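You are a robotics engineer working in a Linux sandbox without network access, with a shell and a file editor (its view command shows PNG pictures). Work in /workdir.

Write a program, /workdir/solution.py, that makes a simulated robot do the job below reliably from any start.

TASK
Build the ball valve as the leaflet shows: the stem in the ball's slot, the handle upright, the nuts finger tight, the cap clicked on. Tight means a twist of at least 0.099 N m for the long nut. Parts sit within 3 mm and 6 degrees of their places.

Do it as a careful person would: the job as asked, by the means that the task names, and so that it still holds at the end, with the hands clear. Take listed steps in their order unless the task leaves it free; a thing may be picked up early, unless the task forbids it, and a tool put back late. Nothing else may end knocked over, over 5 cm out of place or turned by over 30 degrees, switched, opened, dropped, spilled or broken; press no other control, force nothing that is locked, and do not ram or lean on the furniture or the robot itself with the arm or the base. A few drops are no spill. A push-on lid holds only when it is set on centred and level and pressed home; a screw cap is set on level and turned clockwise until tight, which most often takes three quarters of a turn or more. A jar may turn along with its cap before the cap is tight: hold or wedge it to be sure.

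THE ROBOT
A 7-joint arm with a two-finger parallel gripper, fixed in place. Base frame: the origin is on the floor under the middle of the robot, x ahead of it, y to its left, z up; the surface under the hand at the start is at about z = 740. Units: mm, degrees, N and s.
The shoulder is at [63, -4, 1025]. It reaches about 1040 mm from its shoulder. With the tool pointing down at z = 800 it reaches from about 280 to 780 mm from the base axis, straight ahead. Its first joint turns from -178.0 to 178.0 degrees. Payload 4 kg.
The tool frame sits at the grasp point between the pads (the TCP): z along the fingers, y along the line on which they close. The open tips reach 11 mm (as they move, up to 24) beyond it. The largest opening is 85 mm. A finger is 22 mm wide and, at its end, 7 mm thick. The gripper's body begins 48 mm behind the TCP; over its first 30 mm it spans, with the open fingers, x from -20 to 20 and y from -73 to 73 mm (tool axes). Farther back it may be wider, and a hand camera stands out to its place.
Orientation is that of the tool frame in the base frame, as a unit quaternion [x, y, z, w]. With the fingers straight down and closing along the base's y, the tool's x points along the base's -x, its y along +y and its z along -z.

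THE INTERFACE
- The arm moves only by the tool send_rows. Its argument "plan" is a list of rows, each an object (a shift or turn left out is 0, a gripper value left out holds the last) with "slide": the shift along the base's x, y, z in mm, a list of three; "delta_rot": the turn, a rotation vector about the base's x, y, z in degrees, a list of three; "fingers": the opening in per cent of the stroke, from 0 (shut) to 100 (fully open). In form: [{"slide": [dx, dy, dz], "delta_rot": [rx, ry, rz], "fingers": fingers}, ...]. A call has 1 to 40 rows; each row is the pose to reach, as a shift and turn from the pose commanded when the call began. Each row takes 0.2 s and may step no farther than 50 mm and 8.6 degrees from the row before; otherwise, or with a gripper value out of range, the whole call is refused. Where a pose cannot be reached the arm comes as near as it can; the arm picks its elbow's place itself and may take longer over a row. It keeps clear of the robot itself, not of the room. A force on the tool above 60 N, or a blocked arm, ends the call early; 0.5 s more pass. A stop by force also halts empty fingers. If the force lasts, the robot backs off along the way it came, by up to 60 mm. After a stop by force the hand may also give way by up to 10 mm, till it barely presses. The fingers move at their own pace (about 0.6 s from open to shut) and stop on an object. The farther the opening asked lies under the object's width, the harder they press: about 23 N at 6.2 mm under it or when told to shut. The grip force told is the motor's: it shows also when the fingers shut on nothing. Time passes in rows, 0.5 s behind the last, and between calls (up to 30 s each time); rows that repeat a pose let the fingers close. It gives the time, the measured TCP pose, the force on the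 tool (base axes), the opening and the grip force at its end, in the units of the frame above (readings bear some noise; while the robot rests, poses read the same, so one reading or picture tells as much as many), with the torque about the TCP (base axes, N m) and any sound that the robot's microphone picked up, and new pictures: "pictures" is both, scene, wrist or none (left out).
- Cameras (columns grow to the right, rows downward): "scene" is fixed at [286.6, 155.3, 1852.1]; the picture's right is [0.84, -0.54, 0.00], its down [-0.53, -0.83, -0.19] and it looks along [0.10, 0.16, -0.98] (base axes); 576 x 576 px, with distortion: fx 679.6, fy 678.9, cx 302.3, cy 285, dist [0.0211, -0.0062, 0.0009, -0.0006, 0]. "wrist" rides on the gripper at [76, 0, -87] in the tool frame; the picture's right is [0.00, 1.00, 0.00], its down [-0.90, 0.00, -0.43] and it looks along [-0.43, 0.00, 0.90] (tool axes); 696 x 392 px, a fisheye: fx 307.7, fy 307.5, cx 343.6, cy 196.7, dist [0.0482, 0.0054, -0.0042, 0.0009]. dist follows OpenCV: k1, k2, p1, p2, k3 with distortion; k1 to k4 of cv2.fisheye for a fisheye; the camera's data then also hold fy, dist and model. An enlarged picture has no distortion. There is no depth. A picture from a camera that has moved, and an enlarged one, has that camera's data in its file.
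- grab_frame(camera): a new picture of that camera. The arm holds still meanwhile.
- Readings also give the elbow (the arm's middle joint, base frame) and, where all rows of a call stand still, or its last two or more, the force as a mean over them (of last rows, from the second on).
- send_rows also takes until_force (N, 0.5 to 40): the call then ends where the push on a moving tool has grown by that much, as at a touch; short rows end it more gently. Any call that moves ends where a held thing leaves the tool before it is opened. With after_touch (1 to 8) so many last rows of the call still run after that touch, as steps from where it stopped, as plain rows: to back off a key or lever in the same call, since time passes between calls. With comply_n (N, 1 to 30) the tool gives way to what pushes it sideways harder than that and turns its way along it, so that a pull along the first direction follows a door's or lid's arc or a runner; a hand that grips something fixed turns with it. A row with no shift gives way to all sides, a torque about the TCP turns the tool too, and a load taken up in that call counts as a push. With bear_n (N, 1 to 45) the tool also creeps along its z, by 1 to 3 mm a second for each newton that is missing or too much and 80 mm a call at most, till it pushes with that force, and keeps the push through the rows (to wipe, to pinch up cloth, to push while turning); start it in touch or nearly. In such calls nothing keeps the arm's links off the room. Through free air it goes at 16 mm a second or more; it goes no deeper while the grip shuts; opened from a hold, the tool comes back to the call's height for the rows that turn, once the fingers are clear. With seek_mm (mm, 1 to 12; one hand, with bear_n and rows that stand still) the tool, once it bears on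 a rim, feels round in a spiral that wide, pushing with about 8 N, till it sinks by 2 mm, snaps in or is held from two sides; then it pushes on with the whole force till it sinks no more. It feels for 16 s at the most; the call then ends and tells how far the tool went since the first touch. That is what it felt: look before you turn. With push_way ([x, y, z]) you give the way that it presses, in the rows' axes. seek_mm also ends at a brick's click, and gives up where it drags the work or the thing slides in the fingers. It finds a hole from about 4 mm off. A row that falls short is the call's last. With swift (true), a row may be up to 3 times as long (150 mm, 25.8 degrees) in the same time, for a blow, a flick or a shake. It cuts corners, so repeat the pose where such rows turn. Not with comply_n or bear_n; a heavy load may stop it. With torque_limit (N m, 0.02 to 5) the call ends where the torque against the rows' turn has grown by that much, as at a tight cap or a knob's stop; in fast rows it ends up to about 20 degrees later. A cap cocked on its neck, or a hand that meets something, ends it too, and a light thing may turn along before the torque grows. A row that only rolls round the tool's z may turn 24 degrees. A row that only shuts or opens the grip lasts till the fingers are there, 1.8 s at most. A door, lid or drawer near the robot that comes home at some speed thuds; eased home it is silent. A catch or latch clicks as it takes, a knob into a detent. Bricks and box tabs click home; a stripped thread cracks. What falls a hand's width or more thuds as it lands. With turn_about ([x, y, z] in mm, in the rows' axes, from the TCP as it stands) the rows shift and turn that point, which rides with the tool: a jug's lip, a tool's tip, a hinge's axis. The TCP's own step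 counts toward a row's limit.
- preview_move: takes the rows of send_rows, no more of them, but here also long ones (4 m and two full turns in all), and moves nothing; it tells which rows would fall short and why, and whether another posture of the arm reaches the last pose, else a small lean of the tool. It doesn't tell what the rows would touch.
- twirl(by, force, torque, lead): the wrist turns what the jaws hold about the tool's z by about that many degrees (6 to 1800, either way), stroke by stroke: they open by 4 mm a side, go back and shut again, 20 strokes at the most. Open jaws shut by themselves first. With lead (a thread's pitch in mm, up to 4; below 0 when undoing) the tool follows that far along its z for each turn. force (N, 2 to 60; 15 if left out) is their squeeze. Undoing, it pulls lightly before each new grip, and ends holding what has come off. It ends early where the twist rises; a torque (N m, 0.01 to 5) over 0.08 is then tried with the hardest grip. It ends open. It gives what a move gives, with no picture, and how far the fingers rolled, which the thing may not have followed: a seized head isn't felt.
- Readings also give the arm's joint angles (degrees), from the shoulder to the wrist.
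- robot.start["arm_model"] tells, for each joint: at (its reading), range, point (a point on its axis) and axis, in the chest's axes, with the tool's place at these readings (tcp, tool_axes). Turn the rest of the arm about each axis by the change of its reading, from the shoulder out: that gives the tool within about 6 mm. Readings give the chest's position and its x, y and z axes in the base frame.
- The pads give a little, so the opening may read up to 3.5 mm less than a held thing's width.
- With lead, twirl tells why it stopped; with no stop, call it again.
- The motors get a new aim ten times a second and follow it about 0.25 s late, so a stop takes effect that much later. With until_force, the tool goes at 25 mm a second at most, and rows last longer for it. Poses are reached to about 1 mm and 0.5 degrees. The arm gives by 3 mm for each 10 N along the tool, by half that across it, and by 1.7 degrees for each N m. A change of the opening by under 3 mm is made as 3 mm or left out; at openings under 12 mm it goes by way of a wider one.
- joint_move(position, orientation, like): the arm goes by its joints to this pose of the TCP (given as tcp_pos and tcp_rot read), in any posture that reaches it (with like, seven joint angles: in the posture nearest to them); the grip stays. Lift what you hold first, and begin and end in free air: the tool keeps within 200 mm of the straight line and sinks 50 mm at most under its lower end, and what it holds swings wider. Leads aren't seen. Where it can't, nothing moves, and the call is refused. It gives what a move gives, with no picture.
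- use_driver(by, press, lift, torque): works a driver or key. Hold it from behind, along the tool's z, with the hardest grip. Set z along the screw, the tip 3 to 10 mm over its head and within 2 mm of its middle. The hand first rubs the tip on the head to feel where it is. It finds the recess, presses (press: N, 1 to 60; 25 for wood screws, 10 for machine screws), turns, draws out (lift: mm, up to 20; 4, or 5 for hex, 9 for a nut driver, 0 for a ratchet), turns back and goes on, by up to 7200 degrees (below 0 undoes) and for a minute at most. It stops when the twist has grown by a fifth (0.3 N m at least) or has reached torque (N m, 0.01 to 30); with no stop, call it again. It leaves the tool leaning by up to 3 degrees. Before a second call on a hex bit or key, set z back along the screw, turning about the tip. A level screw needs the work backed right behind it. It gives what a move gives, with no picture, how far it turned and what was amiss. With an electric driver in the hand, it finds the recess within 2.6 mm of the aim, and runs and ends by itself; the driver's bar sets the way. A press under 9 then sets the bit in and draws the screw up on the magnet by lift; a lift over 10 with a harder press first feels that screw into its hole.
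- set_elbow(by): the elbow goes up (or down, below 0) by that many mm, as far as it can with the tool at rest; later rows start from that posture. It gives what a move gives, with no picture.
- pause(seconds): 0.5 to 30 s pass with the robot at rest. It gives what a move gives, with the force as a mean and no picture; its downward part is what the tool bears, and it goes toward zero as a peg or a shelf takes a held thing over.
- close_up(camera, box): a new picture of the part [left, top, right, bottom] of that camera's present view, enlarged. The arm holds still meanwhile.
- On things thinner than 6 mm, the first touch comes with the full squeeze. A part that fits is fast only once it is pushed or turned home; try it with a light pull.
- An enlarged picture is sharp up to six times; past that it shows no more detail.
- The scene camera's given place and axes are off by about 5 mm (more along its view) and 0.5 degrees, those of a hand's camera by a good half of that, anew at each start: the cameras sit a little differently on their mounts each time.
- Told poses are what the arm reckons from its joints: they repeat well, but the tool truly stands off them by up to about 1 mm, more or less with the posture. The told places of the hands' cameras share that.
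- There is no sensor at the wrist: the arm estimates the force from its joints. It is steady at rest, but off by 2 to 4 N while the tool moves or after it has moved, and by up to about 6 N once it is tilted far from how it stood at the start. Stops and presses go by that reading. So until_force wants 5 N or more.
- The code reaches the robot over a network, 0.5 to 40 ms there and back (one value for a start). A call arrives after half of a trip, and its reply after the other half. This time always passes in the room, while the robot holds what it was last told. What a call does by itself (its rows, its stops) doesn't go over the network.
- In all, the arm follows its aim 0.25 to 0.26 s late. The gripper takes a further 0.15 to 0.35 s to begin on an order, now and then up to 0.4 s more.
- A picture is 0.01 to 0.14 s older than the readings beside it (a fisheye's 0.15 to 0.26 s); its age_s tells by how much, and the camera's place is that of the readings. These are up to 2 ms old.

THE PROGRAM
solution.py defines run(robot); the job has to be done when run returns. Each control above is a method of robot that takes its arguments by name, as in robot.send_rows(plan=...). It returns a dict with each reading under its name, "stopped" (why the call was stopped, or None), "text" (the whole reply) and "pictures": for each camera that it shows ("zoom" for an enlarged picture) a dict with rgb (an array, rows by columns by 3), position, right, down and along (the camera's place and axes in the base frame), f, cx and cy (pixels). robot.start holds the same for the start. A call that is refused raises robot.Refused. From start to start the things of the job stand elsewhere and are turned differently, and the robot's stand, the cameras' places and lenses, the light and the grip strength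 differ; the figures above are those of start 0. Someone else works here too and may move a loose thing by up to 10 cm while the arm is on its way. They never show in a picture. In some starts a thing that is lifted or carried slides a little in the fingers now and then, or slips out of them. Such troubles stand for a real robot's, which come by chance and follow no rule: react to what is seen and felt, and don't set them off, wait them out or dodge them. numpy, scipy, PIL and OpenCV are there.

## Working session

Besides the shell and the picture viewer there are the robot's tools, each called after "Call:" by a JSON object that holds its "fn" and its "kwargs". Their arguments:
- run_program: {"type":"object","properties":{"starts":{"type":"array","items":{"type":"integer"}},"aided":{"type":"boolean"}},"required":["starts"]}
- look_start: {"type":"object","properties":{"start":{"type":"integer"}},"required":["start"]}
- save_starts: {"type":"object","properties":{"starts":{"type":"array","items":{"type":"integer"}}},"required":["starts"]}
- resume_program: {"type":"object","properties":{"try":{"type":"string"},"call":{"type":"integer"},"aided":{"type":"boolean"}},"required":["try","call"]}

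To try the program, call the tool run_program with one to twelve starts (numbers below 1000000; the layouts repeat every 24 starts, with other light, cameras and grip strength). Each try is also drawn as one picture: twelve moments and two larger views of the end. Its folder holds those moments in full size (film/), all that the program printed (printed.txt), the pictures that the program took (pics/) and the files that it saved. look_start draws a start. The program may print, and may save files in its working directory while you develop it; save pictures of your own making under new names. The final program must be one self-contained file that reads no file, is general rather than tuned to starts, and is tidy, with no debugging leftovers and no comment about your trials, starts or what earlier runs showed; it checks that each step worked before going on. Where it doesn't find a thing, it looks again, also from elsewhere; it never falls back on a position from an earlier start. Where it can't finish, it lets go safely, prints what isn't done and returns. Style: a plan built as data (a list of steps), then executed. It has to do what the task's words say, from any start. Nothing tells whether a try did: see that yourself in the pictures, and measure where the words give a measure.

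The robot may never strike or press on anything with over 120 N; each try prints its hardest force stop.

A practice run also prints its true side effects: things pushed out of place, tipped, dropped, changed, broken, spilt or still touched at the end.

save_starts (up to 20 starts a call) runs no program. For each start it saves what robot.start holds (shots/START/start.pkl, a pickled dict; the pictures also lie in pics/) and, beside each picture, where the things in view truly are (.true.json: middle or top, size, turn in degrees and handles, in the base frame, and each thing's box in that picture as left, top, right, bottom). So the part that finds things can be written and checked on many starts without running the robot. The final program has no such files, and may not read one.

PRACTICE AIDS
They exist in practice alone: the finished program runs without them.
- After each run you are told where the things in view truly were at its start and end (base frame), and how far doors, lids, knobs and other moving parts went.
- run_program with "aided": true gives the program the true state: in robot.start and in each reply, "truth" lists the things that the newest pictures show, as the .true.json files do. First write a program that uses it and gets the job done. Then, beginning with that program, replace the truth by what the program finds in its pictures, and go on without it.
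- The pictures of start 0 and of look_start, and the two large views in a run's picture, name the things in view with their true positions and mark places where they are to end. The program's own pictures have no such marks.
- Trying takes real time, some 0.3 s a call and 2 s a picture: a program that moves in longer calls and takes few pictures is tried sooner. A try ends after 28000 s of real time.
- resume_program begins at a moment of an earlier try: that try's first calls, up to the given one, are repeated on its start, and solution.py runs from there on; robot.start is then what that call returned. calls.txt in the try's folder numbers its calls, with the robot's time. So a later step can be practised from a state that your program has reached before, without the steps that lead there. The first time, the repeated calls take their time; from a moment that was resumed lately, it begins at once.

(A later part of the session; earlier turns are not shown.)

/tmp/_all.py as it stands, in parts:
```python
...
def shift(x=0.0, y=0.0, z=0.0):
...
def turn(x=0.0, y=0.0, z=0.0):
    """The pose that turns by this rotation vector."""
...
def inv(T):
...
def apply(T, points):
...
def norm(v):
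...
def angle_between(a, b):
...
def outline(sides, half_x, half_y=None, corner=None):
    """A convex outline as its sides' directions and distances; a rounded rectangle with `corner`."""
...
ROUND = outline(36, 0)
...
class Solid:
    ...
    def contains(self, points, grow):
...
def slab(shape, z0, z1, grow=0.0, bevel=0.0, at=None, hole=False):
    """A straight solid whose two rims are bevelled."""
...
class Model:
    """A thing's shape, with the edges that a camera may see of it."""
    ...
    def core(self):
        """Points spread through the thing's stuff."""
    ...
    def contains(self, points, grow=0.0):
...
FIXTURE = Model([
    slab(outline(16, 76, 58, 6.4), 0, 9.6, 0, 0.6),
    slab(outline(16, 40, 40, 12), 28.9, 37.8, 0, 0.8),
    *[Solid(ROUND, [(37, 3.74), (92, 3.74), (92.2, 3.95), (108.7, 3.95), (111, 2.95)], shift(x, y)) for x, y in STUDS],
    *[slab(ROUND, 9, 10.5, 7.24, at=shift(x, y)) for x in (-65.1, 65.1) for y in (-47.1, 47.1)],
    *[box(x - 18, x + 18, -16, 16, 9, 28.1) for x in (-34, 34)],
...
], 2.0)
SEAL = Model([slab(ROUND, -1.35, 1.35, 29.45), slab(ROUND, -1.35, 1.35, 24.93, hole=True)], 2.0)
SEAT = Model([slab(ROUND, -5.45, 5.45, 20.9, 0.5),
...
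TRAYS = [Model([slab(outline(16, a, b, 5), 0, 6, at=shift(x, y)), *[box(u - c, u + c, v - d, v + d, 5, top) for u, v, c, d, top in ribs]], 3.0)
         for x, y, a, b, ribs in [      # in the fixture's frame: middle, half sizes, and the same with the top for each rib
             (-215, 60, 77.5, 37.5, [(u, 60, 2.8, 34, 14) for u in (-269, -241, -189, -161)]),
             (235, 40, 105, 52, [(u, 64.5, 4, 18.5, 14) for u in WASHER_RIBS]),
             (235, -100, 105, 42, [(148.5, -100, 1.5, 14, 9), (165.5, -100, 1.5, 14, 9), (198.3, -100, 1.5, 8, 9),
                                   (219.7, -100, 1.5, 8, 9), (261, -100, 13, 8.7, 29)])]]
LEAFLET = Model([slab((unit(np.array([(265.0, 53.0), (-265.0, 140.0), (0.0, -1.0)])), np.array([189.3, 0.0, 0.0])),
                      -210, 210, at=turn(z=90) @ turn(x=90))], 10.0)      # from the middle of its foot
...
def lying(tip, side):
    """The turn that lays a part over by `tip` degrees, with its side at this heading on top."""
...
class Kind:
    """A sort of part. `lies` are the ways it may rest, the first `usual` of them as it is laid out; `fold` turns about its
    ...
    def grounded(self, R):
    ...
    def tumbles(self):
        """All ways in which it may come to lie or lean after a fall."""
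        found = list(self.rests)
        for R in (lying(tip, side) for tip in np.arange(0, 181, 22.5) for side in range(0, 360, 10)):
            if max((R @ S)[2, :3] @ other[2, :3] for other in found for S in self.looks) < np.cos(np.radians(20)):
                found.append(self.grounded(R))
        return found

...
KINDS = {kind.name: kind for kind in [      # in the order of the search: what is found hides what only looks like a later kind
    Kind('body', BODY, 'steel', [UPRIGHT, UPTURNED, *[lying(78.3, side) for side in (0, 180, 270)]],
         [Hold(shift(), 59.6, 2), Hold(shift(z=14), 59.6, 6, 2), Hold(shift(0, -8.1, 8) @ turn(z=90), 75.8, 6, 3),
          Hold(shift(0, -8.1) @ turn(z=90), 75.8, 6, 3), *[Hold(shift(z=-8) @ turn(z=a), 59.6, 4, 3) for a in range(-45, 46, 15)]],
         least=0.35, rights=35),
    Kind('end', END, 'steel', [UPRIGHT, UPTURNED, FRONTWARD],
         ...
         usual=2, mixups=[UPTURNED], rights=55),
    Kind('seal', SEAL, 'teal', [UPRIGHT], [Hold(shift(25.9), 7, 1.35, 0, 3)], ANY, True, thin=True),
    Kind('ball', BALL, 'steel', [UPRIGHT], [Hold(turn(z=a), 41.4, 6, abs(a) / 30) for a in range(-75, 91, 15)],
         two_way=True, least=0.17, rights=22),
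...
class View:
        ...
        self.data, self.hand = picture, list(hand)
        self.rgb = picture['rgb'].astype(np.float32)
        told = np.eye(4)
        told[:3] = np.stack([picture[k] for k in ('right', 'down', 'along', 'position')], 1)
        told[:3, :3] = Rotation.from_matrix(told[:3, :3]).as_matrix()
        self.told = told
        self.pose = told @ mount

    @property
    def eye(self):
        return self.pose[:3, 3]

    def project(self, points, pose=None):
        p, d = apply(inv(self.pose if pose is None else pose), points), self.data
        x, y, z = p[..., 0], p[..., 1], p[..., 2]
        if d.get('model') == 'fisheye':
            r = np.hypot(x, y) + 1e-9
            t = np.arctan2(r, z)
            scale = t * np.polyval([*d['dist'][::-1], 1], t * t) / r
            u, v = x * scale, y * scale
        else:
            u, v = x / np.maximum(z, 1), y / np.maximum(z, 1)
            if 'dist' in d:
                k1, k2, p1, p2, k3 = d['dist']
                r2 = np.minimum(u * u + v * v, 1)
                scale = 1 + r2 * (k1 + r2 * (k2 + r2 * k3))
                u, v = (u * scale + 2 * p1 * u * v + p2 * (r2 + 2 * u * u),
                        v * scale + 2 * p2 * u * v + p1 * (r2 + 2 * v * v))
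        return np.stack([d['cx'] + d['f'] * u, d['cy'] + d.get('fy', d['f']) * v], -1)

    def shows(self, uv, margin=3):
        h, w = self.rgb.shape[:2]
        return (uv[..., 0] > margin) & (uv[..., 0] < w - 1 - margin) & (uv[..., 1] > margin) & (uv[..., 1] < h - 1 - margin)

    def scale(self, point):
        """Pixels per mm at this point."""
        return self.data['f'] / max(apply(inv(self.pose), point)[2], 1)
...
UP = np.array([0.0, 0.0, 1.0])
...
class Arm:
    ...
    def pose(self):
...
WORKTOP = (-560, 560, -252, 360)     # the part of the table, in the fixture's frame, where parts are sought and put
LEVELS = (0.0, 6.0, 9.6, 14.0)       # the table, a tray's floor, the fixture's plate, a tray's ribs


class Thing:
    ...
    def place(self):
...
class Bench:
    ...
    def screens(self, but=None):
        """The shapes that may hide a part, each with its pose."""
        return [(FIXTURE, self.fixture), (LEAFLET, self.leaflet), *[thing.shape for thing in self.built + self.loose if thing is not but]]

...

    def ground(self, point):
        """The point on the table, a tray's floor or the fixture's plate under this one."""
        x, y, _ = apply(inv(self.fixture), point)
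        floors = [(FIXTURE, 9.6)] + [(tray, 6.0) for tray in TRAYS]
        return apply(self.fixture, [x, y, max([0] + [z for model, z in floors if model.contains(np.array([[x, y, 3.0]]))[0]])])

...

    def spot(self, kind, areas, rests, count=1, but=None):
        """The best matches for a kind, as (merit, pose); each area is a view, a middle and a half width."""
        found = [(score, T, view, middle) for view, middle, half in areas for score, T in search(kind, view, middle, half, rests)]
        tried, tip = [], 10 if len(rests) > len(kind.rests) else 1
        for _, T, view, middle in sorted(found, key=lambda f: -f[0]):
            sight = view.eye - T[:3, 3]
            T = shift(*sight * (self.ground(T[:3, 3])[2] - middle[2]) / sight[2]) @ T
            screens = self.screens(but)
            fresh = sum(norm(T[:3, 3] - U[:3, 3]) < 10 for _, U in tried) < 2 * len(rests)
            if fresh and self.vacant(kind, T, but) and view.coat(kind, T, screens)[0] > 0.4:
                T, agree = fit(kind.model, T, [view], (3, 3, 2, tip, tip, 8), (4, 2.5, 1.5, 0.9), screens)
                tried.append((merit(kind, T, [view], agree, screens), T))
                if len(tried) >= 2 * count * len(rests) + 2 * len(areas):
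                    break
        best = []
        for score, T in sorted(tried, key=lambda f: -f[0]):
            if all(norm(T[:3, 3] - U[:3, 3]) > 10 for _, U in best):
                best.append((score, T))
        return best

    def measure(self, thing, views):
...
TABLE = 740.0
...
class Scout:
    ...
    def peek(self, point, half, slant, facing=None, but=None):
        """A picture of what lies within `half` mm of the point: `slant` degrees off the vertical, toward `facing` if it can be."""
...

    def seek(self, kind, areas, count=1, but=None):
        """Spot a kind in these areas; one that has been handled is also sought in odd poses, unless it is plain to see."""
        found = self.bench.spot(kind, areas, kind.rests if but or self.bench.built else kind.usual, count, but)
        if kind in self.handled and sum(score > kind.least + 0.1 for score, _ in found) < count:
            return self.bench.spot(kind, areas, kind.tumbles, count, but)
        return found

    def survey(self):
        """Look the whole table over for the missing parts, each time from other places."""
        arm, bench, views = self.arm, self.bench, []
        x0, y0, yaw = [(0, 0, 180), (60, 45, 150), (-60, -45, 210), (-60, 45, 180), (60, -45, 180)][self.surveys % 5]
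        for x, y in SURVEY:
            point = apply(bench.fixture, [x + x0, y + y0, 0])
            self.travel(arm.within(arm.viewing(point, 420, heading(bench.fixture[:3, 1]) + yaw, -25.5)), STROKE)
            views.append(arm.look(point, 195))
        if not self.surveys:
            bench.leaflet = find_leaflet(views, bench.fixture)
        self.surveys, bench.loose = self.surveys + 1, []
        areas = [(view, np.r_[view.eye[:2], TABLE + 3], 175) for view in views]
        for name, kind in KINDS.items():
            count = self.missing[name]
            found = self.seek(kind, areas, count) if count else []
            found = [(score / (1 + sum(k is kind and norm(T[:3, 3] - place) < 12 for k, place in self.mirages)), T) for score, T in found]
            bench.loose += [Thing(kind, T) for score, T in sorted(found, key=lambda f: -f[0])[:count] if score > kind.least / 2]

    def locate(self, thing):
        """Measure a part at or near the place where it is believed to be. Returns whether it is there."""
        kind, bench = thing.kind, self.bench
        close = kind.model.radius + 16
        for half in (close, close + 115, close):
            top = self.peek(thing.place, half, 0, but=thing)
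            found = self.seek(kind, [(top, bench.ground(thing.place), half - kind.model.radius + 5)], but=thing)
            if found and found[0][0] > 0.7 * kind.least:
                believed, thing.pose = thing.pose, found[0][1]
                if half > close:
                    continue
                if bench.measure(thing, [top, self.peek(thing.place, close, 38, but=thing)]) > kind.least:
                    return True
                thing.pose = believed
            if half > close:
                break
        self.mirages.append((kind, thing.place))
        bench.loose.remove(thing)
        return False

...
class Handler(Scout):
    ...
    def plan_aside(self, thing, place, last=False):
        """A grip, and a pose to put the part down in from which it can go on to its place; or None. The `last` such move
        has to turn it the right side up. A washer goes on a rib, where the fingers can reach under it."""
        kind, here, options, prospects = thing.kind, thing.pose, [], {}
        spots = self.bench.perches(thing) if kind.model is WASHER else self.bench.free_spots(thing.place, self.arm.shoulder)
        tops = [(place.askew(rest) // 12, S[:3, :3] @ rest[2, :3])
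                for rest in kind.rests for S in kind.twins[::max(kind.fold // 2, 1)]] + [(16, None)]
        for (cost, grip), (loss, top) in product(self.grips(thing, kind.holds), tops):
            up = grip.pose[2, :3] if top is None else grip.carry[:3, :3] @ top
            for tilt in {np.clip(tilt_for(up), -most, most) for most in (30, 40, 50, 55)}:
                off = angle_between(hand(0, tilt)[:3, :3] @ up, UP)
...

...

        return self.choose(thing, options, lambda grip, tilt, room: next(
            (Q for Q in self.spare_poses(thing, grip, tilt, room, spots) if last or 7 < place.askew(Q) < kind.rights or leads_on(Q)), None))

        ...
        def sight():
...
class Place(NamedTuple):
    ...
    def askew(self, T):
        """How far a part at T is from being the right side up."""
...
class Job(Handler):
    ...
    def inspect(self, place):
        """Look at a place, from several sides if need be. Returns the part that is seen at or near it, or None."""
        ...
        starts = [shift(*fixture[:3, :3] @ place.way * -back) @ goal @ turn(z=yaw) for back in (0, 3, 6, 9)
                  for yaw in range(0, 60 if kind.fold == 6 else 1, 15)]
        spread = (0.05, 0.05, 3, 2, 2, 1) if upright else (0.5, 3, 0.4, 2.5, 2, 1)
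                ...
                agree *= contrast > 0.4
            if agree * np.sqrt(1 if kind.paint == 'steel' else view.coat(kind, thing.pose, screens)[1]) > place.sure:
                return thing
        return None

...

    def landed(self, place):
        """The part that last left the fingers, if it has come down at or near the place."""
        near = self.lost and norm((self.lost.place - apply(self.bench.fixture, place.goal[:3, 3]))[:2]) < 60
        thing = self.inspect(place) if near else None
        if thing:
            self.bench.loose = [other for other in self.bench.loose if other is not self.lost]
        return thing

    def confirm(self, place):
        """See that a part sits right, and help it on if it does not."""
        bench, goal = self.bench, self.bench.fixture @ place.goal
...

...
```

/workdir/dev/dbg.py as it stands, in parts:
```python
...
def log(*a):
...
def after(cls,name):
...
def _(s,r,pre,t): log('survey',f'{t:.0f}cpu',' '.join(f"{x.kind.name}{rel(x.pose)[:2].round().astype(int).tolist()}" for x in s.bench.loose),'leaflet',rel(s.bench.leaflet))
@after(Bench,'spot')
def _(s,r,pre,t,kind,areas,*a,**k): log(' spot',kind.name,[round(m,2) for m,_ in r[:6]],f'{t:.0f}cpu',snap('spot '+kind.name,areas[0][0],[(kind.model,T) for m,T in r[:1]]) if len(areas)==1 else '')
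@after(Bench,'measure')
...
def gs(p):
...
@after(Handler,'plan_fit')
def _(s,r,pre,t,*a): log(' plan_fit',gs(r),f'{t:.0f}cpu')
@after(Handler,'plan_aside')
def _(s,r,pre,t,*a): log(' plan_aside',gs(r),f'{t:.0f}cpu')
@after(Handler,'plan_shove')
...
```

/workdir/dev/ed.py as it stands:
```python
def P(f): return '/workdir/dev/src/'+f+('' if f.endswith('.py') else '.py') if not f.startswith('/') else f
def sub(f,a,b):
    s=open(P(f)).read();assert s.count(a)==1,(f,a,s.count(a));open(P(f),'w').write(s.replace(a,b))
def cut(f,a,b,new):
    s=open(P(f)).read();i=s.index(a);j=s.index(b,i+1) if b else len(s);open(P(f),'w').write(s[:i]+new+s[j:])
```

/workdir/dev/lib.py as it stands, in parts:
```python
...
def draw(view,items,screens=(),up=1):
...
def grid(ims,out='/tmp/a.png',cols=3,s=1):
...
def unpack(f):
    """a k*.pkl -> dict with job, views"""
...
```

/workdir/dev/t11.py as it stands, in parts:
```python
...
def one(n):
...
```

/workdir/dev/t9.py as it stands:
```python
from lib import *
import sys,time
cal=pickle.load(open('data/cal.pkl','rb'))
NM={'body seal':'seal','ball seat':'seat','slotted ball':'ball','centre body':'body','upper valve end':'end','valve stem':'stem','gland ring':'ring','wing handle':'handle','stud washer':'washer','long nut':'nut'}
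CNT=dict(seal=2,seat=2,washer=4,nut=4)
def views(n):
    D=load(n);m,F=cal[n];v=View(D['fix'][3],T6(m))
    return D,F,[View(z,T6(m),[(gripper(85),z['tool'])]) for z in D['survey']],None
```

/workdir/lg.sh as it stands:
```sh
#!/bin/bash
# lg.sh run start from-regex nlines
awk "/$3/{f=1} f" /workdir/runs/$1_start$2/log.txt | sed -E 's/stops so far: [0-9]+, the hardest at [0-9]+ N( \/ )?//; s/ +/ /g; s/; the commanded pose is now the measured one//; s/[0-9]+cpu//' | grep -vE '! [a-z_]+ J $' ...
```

```bash
cd /workdir; python3 mont.py /tmp/a.png 3 0.5 runs/040_start70/s107.jpg runs/040_start70/s109.jpg runs/040_start71/s126.jpg runs/040_start71/s128.jpg runs/040_start71/s072.jpg runs/040_start68/s012.jpg; sed -n '108,116p' runs/040_start70/calls.txt | cut -c1-200; grep -vE "plan_fit None|guarded|spot" runs/040_start71/log.txt | awk '/== 7 /{f=1} f' | sed -E 's/ +/ /g' | cut -c1-150 | grep -E "measure|plan_|SETBACK|LOST" | head -24
```

```text
108 187.1 s close_up
109 192.8 s send_rows
110 194.4 s send_rows
111 196.3 s send_rows
112 202.4 s joint_move
113 206.7 s send_rows
114 208.6 s send_rows
115 214.8 s joint_move
116 218.2 s send_rows
[585 1076s] measure seal 0.73 [-127.9 31.7 4.9 5.6 4.9 44.4] fits [0.73, 0.74, 0.73] true-est [-0.61 0.71 -0.26] tilt 7 yaw 88 0cpu s110
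[585 1076s] plan_aside w7 s1.35 o17 pick yaw -175 tilt 0 roll -14 -> [-125. -150. 4.5] yaw -45 tilt 4 roll 101 26cpu
[597 1117s] LOST seal [-132.2 -7.9 24.7]
[597 1117s] SETBACK the seal slipped out of the fingers
[609 1135s] measure seal 0.8 [-127.7 30.8 4.9 5.6 5.2 43.4] fits [0.8, 0.8, 0.8] true-est [-1.47 0.94 -0.2 ] tilt 7 yaw 86 0cpu s116
[609 1135s] plan_aside w7 s1.35 o17 pick yaw -176 tilt 0 roll -15 -> [-150. -75. 4.6] yaw -165 tilt 4 roll -10 26cpu
[629 1190s] measure seal 0.8 [-148.6 -75.9 1.3 0.1 0. 43.3] fits [0.83, 0.83, 0.82, 0.8] true-est [-1.41 0.95 -0.78] tilt 0 yaw 99 0cpu s119
[629 1190s] plan_fit w7 s1.35 o17 pick yaw 93 tilt 0 roll -114 -> [ 0. 0. 86.] yaw 90 tilt -0 roll -99 1cpu
[640 1206s] ! send_rows stopped in row 10: the held thing left the tool; the commanded pose is now the measured one J 
[640 1206s] LOST seal [-65.5 -33.8 123.6]
[640 1206s] SETBACK the seal slipped out of the fingers
[647 1218s] measure seal 0.78 [-74.5 -39.7 8.7 0.7 -15.8 44.2] fits [0.78, 0.78, 0.36] true-est [-1.16 0.54 -0.13] tilt 15 yaw 98 0cpu s122
[647 1218s] plan_fit w7 s1.35 o17 pick yaw -115 tilt 0 roll 34 -> [ 0. 0. 86.] yaw -100 tilt 0 roll 69 1cpu
[647 1218s] plan_aside w7 s1.35 o17 pick yaw -66 tilt 20 roll 84 -> [-125. -125. 1.4] yaw -135 tilt 5 roll 19 14cpu
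[657 1245s] pick SETBACK the fingers did not get hold of the seal [0.86] s123
[657 1245s] SETBACK the fingers did not get hold of the seal
[664 1255s] measure seal 0.81 [-71.5 -40.5 8.8 2.2 -15.7 40.9] fits [0.81, 0.81, 0.81] true-est [-0.61 0.65 -0.31] tilt 15 yaw 104 0cpu s125
[664 1255s] plan_aside w7 s1.35 o17 pick yaw -40 tilt 0 roll 123 -> [ -50. -150. 4.3] yaw 45 tilt -14 roll -157 22cpu
[670 1284s] pick SETBACK the fingers met something beside the seal [0.85] s126
[670 1284s] SETBACK the fingers met something beside the seal
[676 1291s] measure seal 0.8 [-71.4 -40.8 8.9 1.4 -15.9 48.9] fits [0.8, 0.8, 0.8] true-est [-0.76 0.91 -0.4 ] tilt 15 yaw 104 0cpu s128
[676 1291s] plan_aside w7 s1.35 o17 pick yaw 100 tilt 0 roll -98 -> [ -50. -150. 4.] yaw 105 tilt 15 roll -84 21cpu
[685 1329s] pick SETBACK the fingers met something beside the seal [0.77] s129
[685 1329s] SETBACK the fingers met something beside the seal
```

View /tmp/a.png

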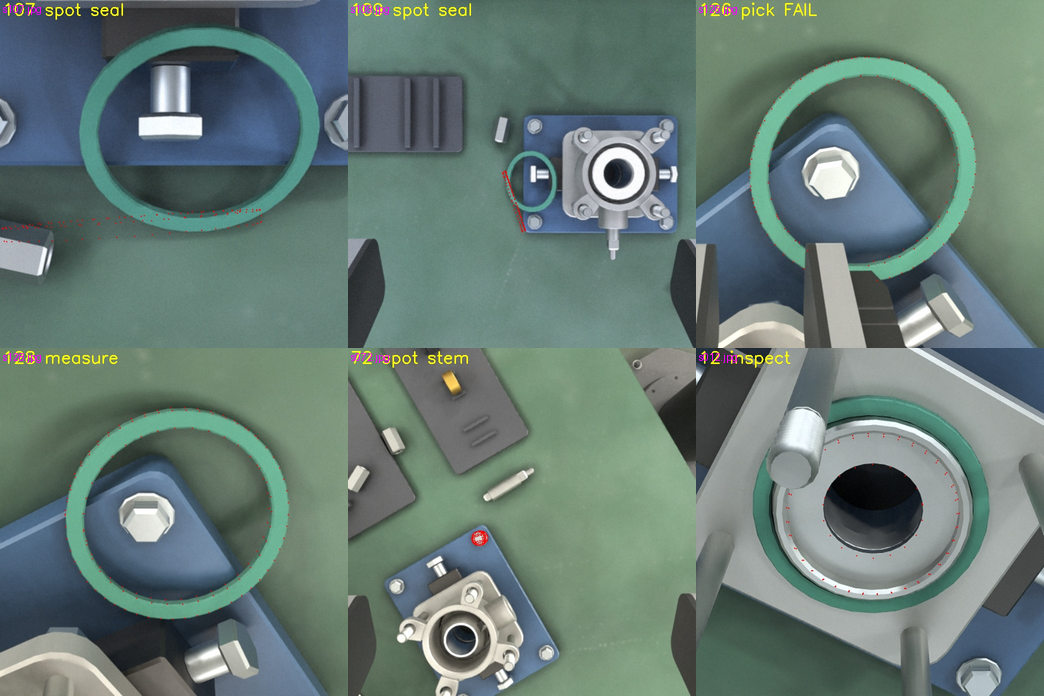

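```bash
cd /workdir; for s in 67 68; do ./lg.sh 040 $s "== 7 " 200 170 | grep -E "measure|plan_.* w|pick|guarded" | sed -E 's/fits \[[^]]*\]//' | head -12; echo; done; cd dev; cat > t28.py <<'E'
from lib import *
import glob
V=[]
for f in sorted(glob.glob('/workdir/runs/040_start7[01]/k1[12]*_measure.pkl'))[-2:]+sorted(glob.glob('/workdir/runs/040_start7[01]/k*_inspect.pkl'))[:16]:
    d=unpack(f);F=d['job'].bench.fixture
    V+=[(v,F) for v in d['views']]
bolt=Model([slab(outline(6,5.0),0,4.5)],0.7)
def side(): return Model([slab(ROUND,-12,0,4),slab(outline(6,6.5),0,5.3)],0.7)
FIT=Model([*[slab(ROUND,9,15,5.8,at=shift(x,y)) for x in (-65.1,65.1) for y in (-47.1,47.1)],
  *[slab(ROUND,z0,z1,r,at=shift(z=19)@turn(y=a)) for a in (90,-90) for z0,z1,r in ((52,66,4),(66,71.5,7.3))]],1.0)
ims=[draw(v,[(FIT,F)],[(FIXTURE,F)]) for v,F in V if v.shows(v.project(apply(F,FIT.points))).mean()>0.25]
print(len(ims));grid(ims[:6],cols=3,s=0.6)
E
python3 t28.py
```

```text
[465 761s] measure seal 0.85 [-252.8 62.6 15.3 0. 0. 45.8]  true-est [-0.48 -0.71 -0.68] tilt 0 yaw 2  s079
[465 761s] plan_fit w7 s1.35 o17 pick yaw -5 tilt 0 roll 140 -> [ 0. -0. 86.] yaw -80 tilt 0 roll 81 
[465 761s] plan_aside w7 s1.35 o17 pick yaw 6 tilt 10 roll 151 -> [-150. -125. 1.4] yaw -15 tilt 10 roll 125 
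[475 774s] pick SETBACK the fingers did not get hold of the seal [0.85] s080
[481 787s] measure seal 0.8 [-248.5 61.9 15.4 0. 0. 43.4]  true-est [-0.53 0.06 -0.68] tilt 0 yaw 7  s082
[481 787s] plan_fit w7 s1.35 o17 pick yaw -5 tilt 0 roll 140 -> [ 0. -0. 86.] yaw -80 tilt 0 roll 81 
[481 787s] plan_aside w7 s1.35 o17 pick yaw -137 tilt -10 roll 7 -> [-150. -125. 1.4] yaw -15 tilt -10 roll 133 
[492 804s] pick SETBACK the fingers did not get hold of the seal [0.83] s083
[498 813s] measure seal 0.84 [-244.3 61.7 15.3 0. 0. 45.8]  true-est [ 0.15 -0.45 -0.68] tilt 0 yaw 3  s085
[498 813s] plan_fit w7 s1.35 o17 pick yaw -5 tilt 0 roll 140 -> [ 0. -0. 86.] yaw -80 tilt 0 roll 81 
[498 813s] plan_aside w7 s1.35 o17 pick yaw -94 tilt -10 roll 53 -> [-150. -125. 1.4] yaw -15 tilt -10 roll 133 
[508 828s] pick g15.3 0.86 moved [-0.1 0.3 0. -0. 0. -0. ] op 3.6 carry [-0.98 0. -0.01] s086

[577 1018s] measure seal 0.82 [-125.6 44.2 5.1 3.7 7.7 46.3]  true-est [ 0.6 -0.02 0.49] tilt 8 yaw -1  s098
[577 1018s] plan_fit w7 s1.35 o17 pick yaw -94 tilt -10 roll 74 -> [ 0. 0. 86.] yaw 110 tilt -2 roll -76 
[588 1040s] pick SETBACK the fingers did not get hold of the seal [0.8] s099
[595 1048s] measure seal 0.84 [-123.6 46.6 5. 3.2 7.6 43.6]  true-est [ 0.65 -0.29 0.56] tilt 8 yaw -2  s101
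[595 1048s] plan_fit w7 s1.35 o17 pick yaw -85 tilt 0 roll 74 -> [ 0. 0. 86.] yaw -90 tilt 0 roll 85 
[595 1048s] plan_aside w7 s1.35 o17 pick yaw 94 tilt 10 roll -97 -> [-150. -50. 1.7] yaw -105 tilt 2 roll 50 
[607 1096s] pick g20.3 0.78 moved [-0.7 -0.4 -0. -0. 0. 0. ] op 3.9 carry [-1.16 0. -0.75] s102
[616 1107s] measure seal 0.76 [-116.3 28.5 4.6 3.5 5.7 43.8]  true-est [ 0.47 -0.59 -0.1 ] tilt 7 yaw 25  s104
[616 1107s] plan_fit w7 s1.35 o17 pick yaw 125 tilt 0 roll -79 -> [ 0. 0. 86.] yaw 100 tilt 1 roll -85 
[616 1107s] plan_aside w7 s1.35 o17 pick yaw 74 tilt 0 roll -124 -> [-150. -75. 1.8] yaw -105 tilt -6 roll 57 
[626 1121s] pick g28.3 0.78 moved [-0. 0.4 0. -0. -0. -0. ] op 6.4 carry [ 0.25 0. -2.7 ] s105
[630 1132s] guarded STOP off [0.4 0.1 3.8] F [ 0.64 -1.34 -0.3 ] part [-149.5 -75. 4.1]

11
```

View /tmp/a.png

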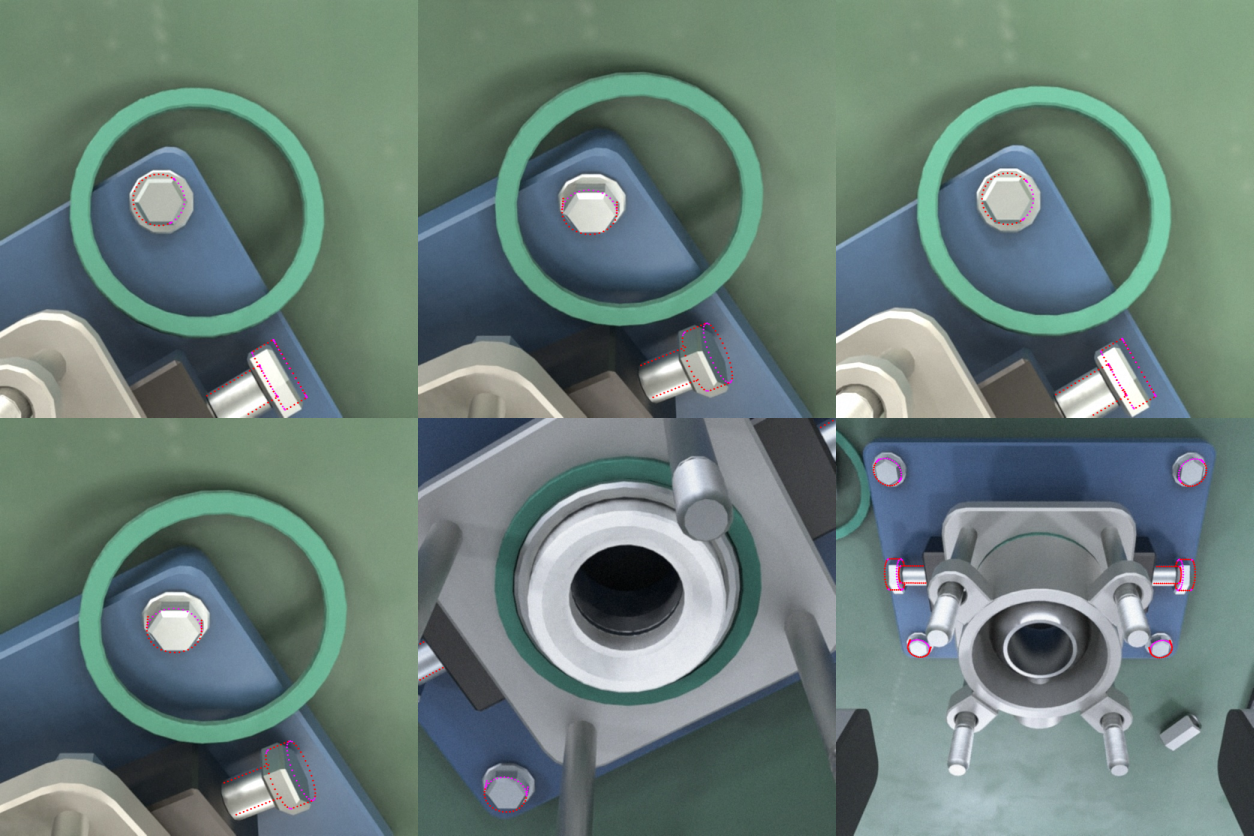

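```bash
cd /workdir; ./lg.sh 040 67 "== 3 " 200 170 | grep -E "measure|plan_.* w|pick|spot|SAB" | sed -E 's/fits \[[^]]*\]//' | sed -n '5,14p'; cd dev; cat > /tmp/e.py <<'E'
from ed import *
sub('b_models',"SEAL = Model(","""SCREWS = Model([*[slab(ROUND, 9, 15, 5.8, at=shift(x, y)) for x in (-65.1, 65.1) for y in (-47.1, 47.1)],
                *[slab(ROUND, z0, z1, r, at=shift(z=19) @ turn(y=a)) for a in (90, -90) for z0, z1, r in ((52, 65, 4.2), (64.5, 70.3, 7.4))]], 2.0)
SEAL = Model(""")
sub('b_models',"         least=0.35, rights=35),","         mixups=[turn(z=a) for a in (90, 180, 270)], least=0.35, rights=35),")
sub('b_models',"ANY, True, thin=True),\n    Kind('ball'","ANY, True, thin=True, rights=40),\n    Kind('ball'")
sub('b_models',"""        for R in (lying(tip, side) for tip in np.arange(0, 181, 22.5) for side in range(0, 360, 10)):
            if max((R @ S)[2, :3] @ other[2, :3] for other in found for S in self.looks) < np.cos(np.radians(20)):
                found.append(self.grounded(R))""","""        highest = max(rest[2, 3] for rest in found) + 17
        for R in (self.grounded(lying(tip, side)) for tip in np.arange(0, 181, 22.5) for side in range(0, 360, 10)):
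            if R[2, 3] < highest and max((R @ S)[2, :3] @ other[2, :3] for other in found for S in self.looks) < np.cos(np.radians(20)):
                found.append(R)""")
sub('b_models',"+ 17\n","+ 22 - self.model.radius / 8\n") if 0 else None
sub('e_world',"return [(FIXTURE, self.fixture), (LEAFLET, self.leaflet), *[","return [(FIXTURE, self.fixture), (SCREWS, self.fixture), (LEAFLET, self.leaflet),\n                *[")
sub('e_world',"a tray's ribs\n","a tray's ribs\nDECKS = {'body': 85.5, 'end': 96.7}  # the valve's top, once this part is on\n")
cut('e_world',"    def ground(self","    def spot(self",'''    @property
    def deck(self):
        """The middle of the valve's top, as far as it is built."""
        return apply(self.fixture, [0, 0, max([40] + [DECKS.get(thing.kind.name, 0) for thing in self.built])])

    def ground(self, point):
        """The point on the table, a tray's floor, the fixture's plate or the valve's top under this one."""
        x, y, z = apply(inv(self.fixture), point)
        if max(abs(x), abs(y)) < 42 and z > 36:
            return np.r_[point[:2], self.deck[2]]
        floors = [(FIXTURE, 9.6)] + [(tray, 6.0) for tray in TRAYS]
        return apply(self.fixture, [x, y, max([0] + [z for model, z in floors if model.contains(np.array([[x, y, 3.0]]))[0]])])

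    def vacant(self, kind, T, but=None):
        """Whether a loose part could be there for all that is known."""
        x, y, z = apply(inv(self.fixture), T[:3, 3])
        points, aloft = apply(T, kind.model.core[:300]), z > 36 and np.hypot(x, y) > 3
        return (WORKTOP[0] < x < WORKTOP[1] and WORKTOP[2] < y < WORKTOP[3] and (abs(x) > 55 or abs(y) > 20 or aloft)
                and all(model.contains(apply(inv(pose), points)).mean() < 0.06 + 0.2 * aloft for model, pose in self.screens(but)))

''')
sub('e_world','"""The best matches for a kind, as','"""Matches for a kind, as')
sub('e_world',"""        best = []
        for score, T in sorted(tried, key=lambda f: -f[0]):
            if all(norm(T[:3, 3] - U[:3, 3]) > 10 for _, U in best):
                best.append((score, T))
        return best
""","        return tried\n")
sub('e_world',"T = shift(*sight * (self.ground(T[:3, 3])[2] - middle[2]) / sight[2]) @ T","T = shift(*sight * (self.ground(np.r_[T[:2, 3], middle[2]])[2] - middle[2]) / sight[2]) @ T")
cut('f_job',"    def seek(self","    def survey(",'''    def seek(self, kind, areas, count=1, but=None):
        """The likeliest places of a kind in these areas, as (merit, pose). Once handled, it may lie in an odd pose."""
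        def doubted(match):
            return match[0] / (1 + sum(k is kind and norm(match[1][:3, 3] - place) < 12 for k, place in self.mirages))

        def best():
            ranked = sorted(found, key=doubted, reverse=True)
            return [(score, T) for k, (score, T) in enumerate(ranked) if all(norm((T - U)[:3, 3]) > 10 for _, U in ranked[:k])][:count]

        found = self.bench.spot(kind, areas, kind.rests if but or self.bench.built else kind.usual, count, but)
        if kind in self.handled and sum(doubted(match) > kind.least + 0.1 for match in best()) < count:
            found += [(0.75 * score, T) for score, T in self.bench.spot(kind, areas, kind.tumbles, count, but)]
        return best()

''')
cut('f_job',"        areas = [(view, np.r_[view.eye","    def locate(","""        areas = [(view, np.r_[view.eye[:2], TABLE + 3], 175) for view in views]
        on_top = [(self.peek(bench.deck, 75, 0), bench.deck, 45)] if self.handled else []
        for name, kind in KINDS.items():
            count = self.missing[name]
            found = self.seek(kind, areas + on_top * (kind in self.handled), count) if count else []
            bench.loose += [Thing(kind, T) for score, T in found if score > kind.least / 2]

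""")
sub('g_build',"if last or 7 < place.askew(Q) < kind.rights or","if last or 2 < place.askew(Q) < kind.rights or")
sub('h_job',"""                  for yaw in range(0, 60 if kind.fold == 6 else 1, 15)]""","""                  for yaw in {'nut': (0, 15, 30, 45), 'cap': (0, 15, 30, 45), 'body': (0, 90, 180, 270)}.get(kind.name, (0,))]""")
sub('h_job',"""            if agree * np.sqrt(1 if""","""            sunk = (thing.pose - goal)[:3, 3] @ fixture[:3, :3] @ place.way > 3
            if not sunk and agree * np.sqrt(1 if""")
cut('h_job',"    def landed(self","    def confirm(",'''    def landed(self, place):
        """The part that last left the fingers, if it has come down at the place and not beside it."""
        lost = self.lost
        if not lost or norm((lost.place - apply(self.bench.fixture, place.goal[:3, 3]))[:2]) > 60:
            return None
        thing = None if lost in self.bench.loose and self.locate(lost) else self.inspect(place)
        self.lost = thing
        return thing

''')
sub('/workdir/dev/dbg.py',"@after(Bench,'spot')\ndef _(s,r,pre,t,kind,areas,*a,**k): log(' spot'","@after(Scout,'seek')\ndef _(s,r,pre,t,kind,areas,*a,**k): log(' spot'")
sub('/workdir/dev/dbg.py',"def _(s,r,pre,t,*a): log(' plan_fit',gs(r),f'{t:.0f}cpu')","def _(s,r,pre,t,*a):\n    if sys._getframe(2).f_code.co_name!='leads_on': log(' plan_fit',gs(r),f'{t:.0f}cpu')")
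sub('/workdir/dev/dbg.py',"def _(s,r,pre,t,*a): log(' plan_aside',gs(r),f'{t:.0f}cpu')","def _(s,r,pre,t,*a):\n    if sys._getframe(2).f_code.co_name!='leads_on': log(' plan_aside',gs(r),f'{t:.0f}cpu')")
E
PYTHONPATH=.:$PYTHONPATH python3 /tmp/e.py; cat t11.py | head -40; python3 -c "
from lib import *
for k,v in KINDS.items(): print(k,len(v.tumbles),sorted({round(angle_between(r[2,:3],UP)) for r in v.tumbles}))"
```

```text
[198 328s] pick g35.3 0.61 moved [-0.4 -0.1 0. -0. -0. 0. ] op 41.9 carry [-0.61 0. -0.23] s028
[202 340s] SABOTAGE done
[206 345s] spot ball []  s029
[206 345s] spot ball [0.08, 0.06]  s030
[209 349s] spot ball [0.13]  s031
[209 349s] spot ball [0.35, 0.18, 0.12, 0.1]  s032
[212 356s] spot ball [0.15]  s033
[212 356s] spot ball [0.48, 0.2, 0.15, 0.08]  s034
[216 361s] measure ball 0.55 [-213.5 -161.1 21.1 -2.5 -65.8 -5.5]  true-est [-1.04 -1.14 -0.57] tilt 66 yaw 84  s035
[216 361s] plan_fit w41.4 s6 o51.4 pick yaw -166 tilt 0 roll -26 -> [ 0. -0. 62.8] yaw -0 tilt -0 roll 162 
from t9 import *
from multiprocessing import Pool
cv2.setNumThreads(1)
def one(n):
    D,F,vs,cast=views(n);t=time.time();B=Bench(F);B.leaflet=find_leaflet(vs,F);line=f'{n} '
    for name,k in KINDS.items():
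        c=CNT.get(name,1);r=B.spot(k,[(v,np.r_[v.eye[:2],743],175) for v in vs],k.usual,c);line+=f' {name}'
        for i,(s,T) in enumerate(r[:c+1]):
            tr=[norm(T[:2,3]-x['centre'][:2]) for x in D['truth'] if NM[x['name']]==name]
            line+=(' ' if i<c else '|')+f'{s*100:.0f}'+('' if name in('nut','cap') or (tr and min(tr)<7)==(i<c) or (i>=c and not tr) else '?')
            if name in('cap','ball'): line+=str(apply(inv(F),T[:3,3])[:2].round().astype(int)).replace(' ',',')
            if name=='seat': line+='ud'[int(T[2,2]<0)]
            if i<c: B.loose.append(Thing(k,T))
    print(line,round(time.time()-t),flush=True);return n,(B.leaflet,[(t.kind.name,t.pose) for t in B.loose])
if __name__=='__main__':
    ns=list(map(int,sys.argv[1:])) or range(24)
    old=pickle.load(open('data/sv.pkl','rb')) if os.path.exists('data/sv.pkl') else {}
    old.update(dict(Pool(2).map(one,ns,1)));pickle.dump(old,open('data/sv.pkl','wb'))
body 67 [0, 23, 45, 68, 78, 90, 112, 135, 157, 180]
end 20 [0, 23, 45, 68, 90, 112, 135, 157, 180]
seat 9 [0, 23, 45, 68, 90, 112, 135, 157, 180]
seal 2 [0, 23]
ball 5 [0, 23, 45, 68, 90]
stem 31 [45, 68, 90, 112, 135]
handle 20 [0, 23, 45, 68, 90]
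ring 5 [0, 23, 45, 68, 90]
washer 5 [0, 23, 45, 68, 90]
nut 8 [0, 23, 45, 68, 90]
cap 14 [0, 23, 45, 68, 90, 112, 135, 157, 180]
```

```bash
cd /workdir/dev; cat > /tmp/e.py <<'E'
from ed import *
sub('b_models',"for rest in found) + 17","for rest in found) + 21")
cut('h_job',"    def landed(self","    def confirm(",'''    def landed(self, place):
        """The part that last left the fingers, if it has come down at the place and not beside it."""
        lost, goal = self.lost, apply(self.bench.fixture, place.goal[:3, 3])
        if not lost or norm((lost.place - goal)[:2]) > 60:
            return None
        if lost in self.bench.loose and self.locate(lost):
            if norm((lost.place - goal)[:2]) > 4 or lost.place[2] < goal[2] - 15:
                self.lost = None
                return None
            self.bench.loose.remove(lost)
        self.lost = self.inspect(place)
        return self.lost

''')
sub('/workdir/dev/t11.py',"r=B.spot(k,[(v,np.r_[v.eye[:2],743],175) for v in vs],k.usual,c);line","r=sorted(B.spot(k,[(v,np.r_[v.eye[:2],743],175) for v in vs],k.usual,c),key=lambda f:-f[0]);r=[(s,T) for i,(s,T) in enumerate(r) if all(norm((T-U)[:3,3])>10 for _,U in r[:i])];line")
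sub('/workdir/dev/t11.py',";pickle.dump(old,open('data/sv.pkl','wb'))","")
E
PYTHONPATH=.:$PYTHONPATH python3 /tmp/e.py; timeout 570 python3 t11.py 0 1 2 3 4 5 6 7 8 9 10 11 12 13 14 15 | sed -E 's/\[[^]]*\]//g' | cut -c1-200
```

```text
1  body 63|9 end 64|7 seat 83u 80d|20d seal 96 90|7 ball 38|6 stem 46|23 handle 69|1 ring 75|2 washer 85 83 83 83|30 nut 70 65 52 51|23 cap 45|22 42
0  body 58|13 end 68|6 seat 81u 75d|26d seal 95 89|2 ball 24|10 stem 52|26 handle 70|1 ring 77|2 washer 85 85 82 76|31 nut 80 79 73 68|23 cap 53|21 42
3  body 57|13 end 63|8 seat 81u 75d|26u seal 95 94|3 ball 33|8 stem 37|26 handle 62|14 ring 73|2 washer 84 82 81 74|33 nut 70 65 59 51|31 cap 44|24 41
2  body 65|13 end 72|8 seat 86u 86d|16u seal 94 87|7 ball 45|7 stem 53|38 handle 65|2 ring 83|2 washer 91 89 89 87|30 nut 68 66 65 51|34 cap 59|26 41
4  body 60|11 end 63|7 seat 83d 77u|23u seal 96 91|6 ball 32|7 stem 40|25 handle 63|1 ring 87|2 washer 86 85 85 84|27 nut 81 63 56 55|28 cap 41|24 44
5  body 58|11 end 66|8 seat 82u 76d|34u seal 97 92|8 ball 30|21 stem 49|30 handle 62|1 ring 75|2 washer 85 85 80 79|30 nut 78 68 67 56|31 cap 53|28 43
6  body 60|10 end 67|8 seat 79u 77d|21u seal 96 82|2 ball 38|10 stem 39|26 handle 28?|1 ring 2?|1 washer 86 85 84 43|32 nut 70 67 22 20|20 cap 23|21 48
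7  body 62|10 end 66|8 seat 82u 81d|23u seal 96 91|2 ball 45|6 stem 44|26 handle 61|1 ring 80|2 washer 86 85 84 80|26 nut 73 68 60 54|26 cap 56|26 49
8  body 62|13 end 64|8 seat 90u 82d|20d seal 95 89|2 ball 36|7 stem 46|30 handle 69|11 ring 81|2 washer 88 87 85 84|32 nut 76 64 64 64|35 cap 42|23 47
9  body 65|12 end 73|9 seat 88u 86d|17u seal 95 89|7 ball 24|14 stem 52|23 handle 72|2 ring 80|2 washer 90 89 88 85|32 nut 73 71 70 56|25 cap 57|26 49
10  body 62|11 end 66|8 seat 84d 84u|20d seal 96 89|5 ball 25|8 stem 50|25 handle 68|1 ring 83|2 washer 88 87 86 83|31 nut 74 71 68 52|25 cap 51|31 44
11  body 62|10 end 70|6 seat 86d 85u|20d seal 95 89|11 ball 42|7 stem 53|27 handle 75|2 ring 78|2 washer 88 87 83 81|30 nut 78 73 72 66|30 cap 55|22 46
12  body 62|11 end 73|9 seat 91u 83d|18d seal 95 89|7 ball 46|7 stem 52|23 handle 63|1 ring 81|2 washer 90 90 87 84|29 nut 69 65 62 62|26 cap 54|27 45
13  body 50|11 end 69|6 seat 83d 82u|19u seal 95 89|8 ball 36|5 stem 44|22 handle 66|1 ring 72|2 washer 85 84 83 81|34 nut 70 65 62 60|23 cap 52|17 47
14  body 56|12 end 70|6 seat 90u 82d|18d seal 96 91|6 ball 39|11 stem 47|32 handle 70|2 ring 80|2 washer 89 88 86 37|27 nut 71 65 64 61|28 cap 58|25 45
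15  body 66|11 end 71|7 seat 86d 82u|18u seal 94 90|6 ball 49|10 stem 51?|49? handle 72|1 ring 81|2 washer 90 90 89 85|30 nut 79 72 60 33|23 cap 54|25 44
```

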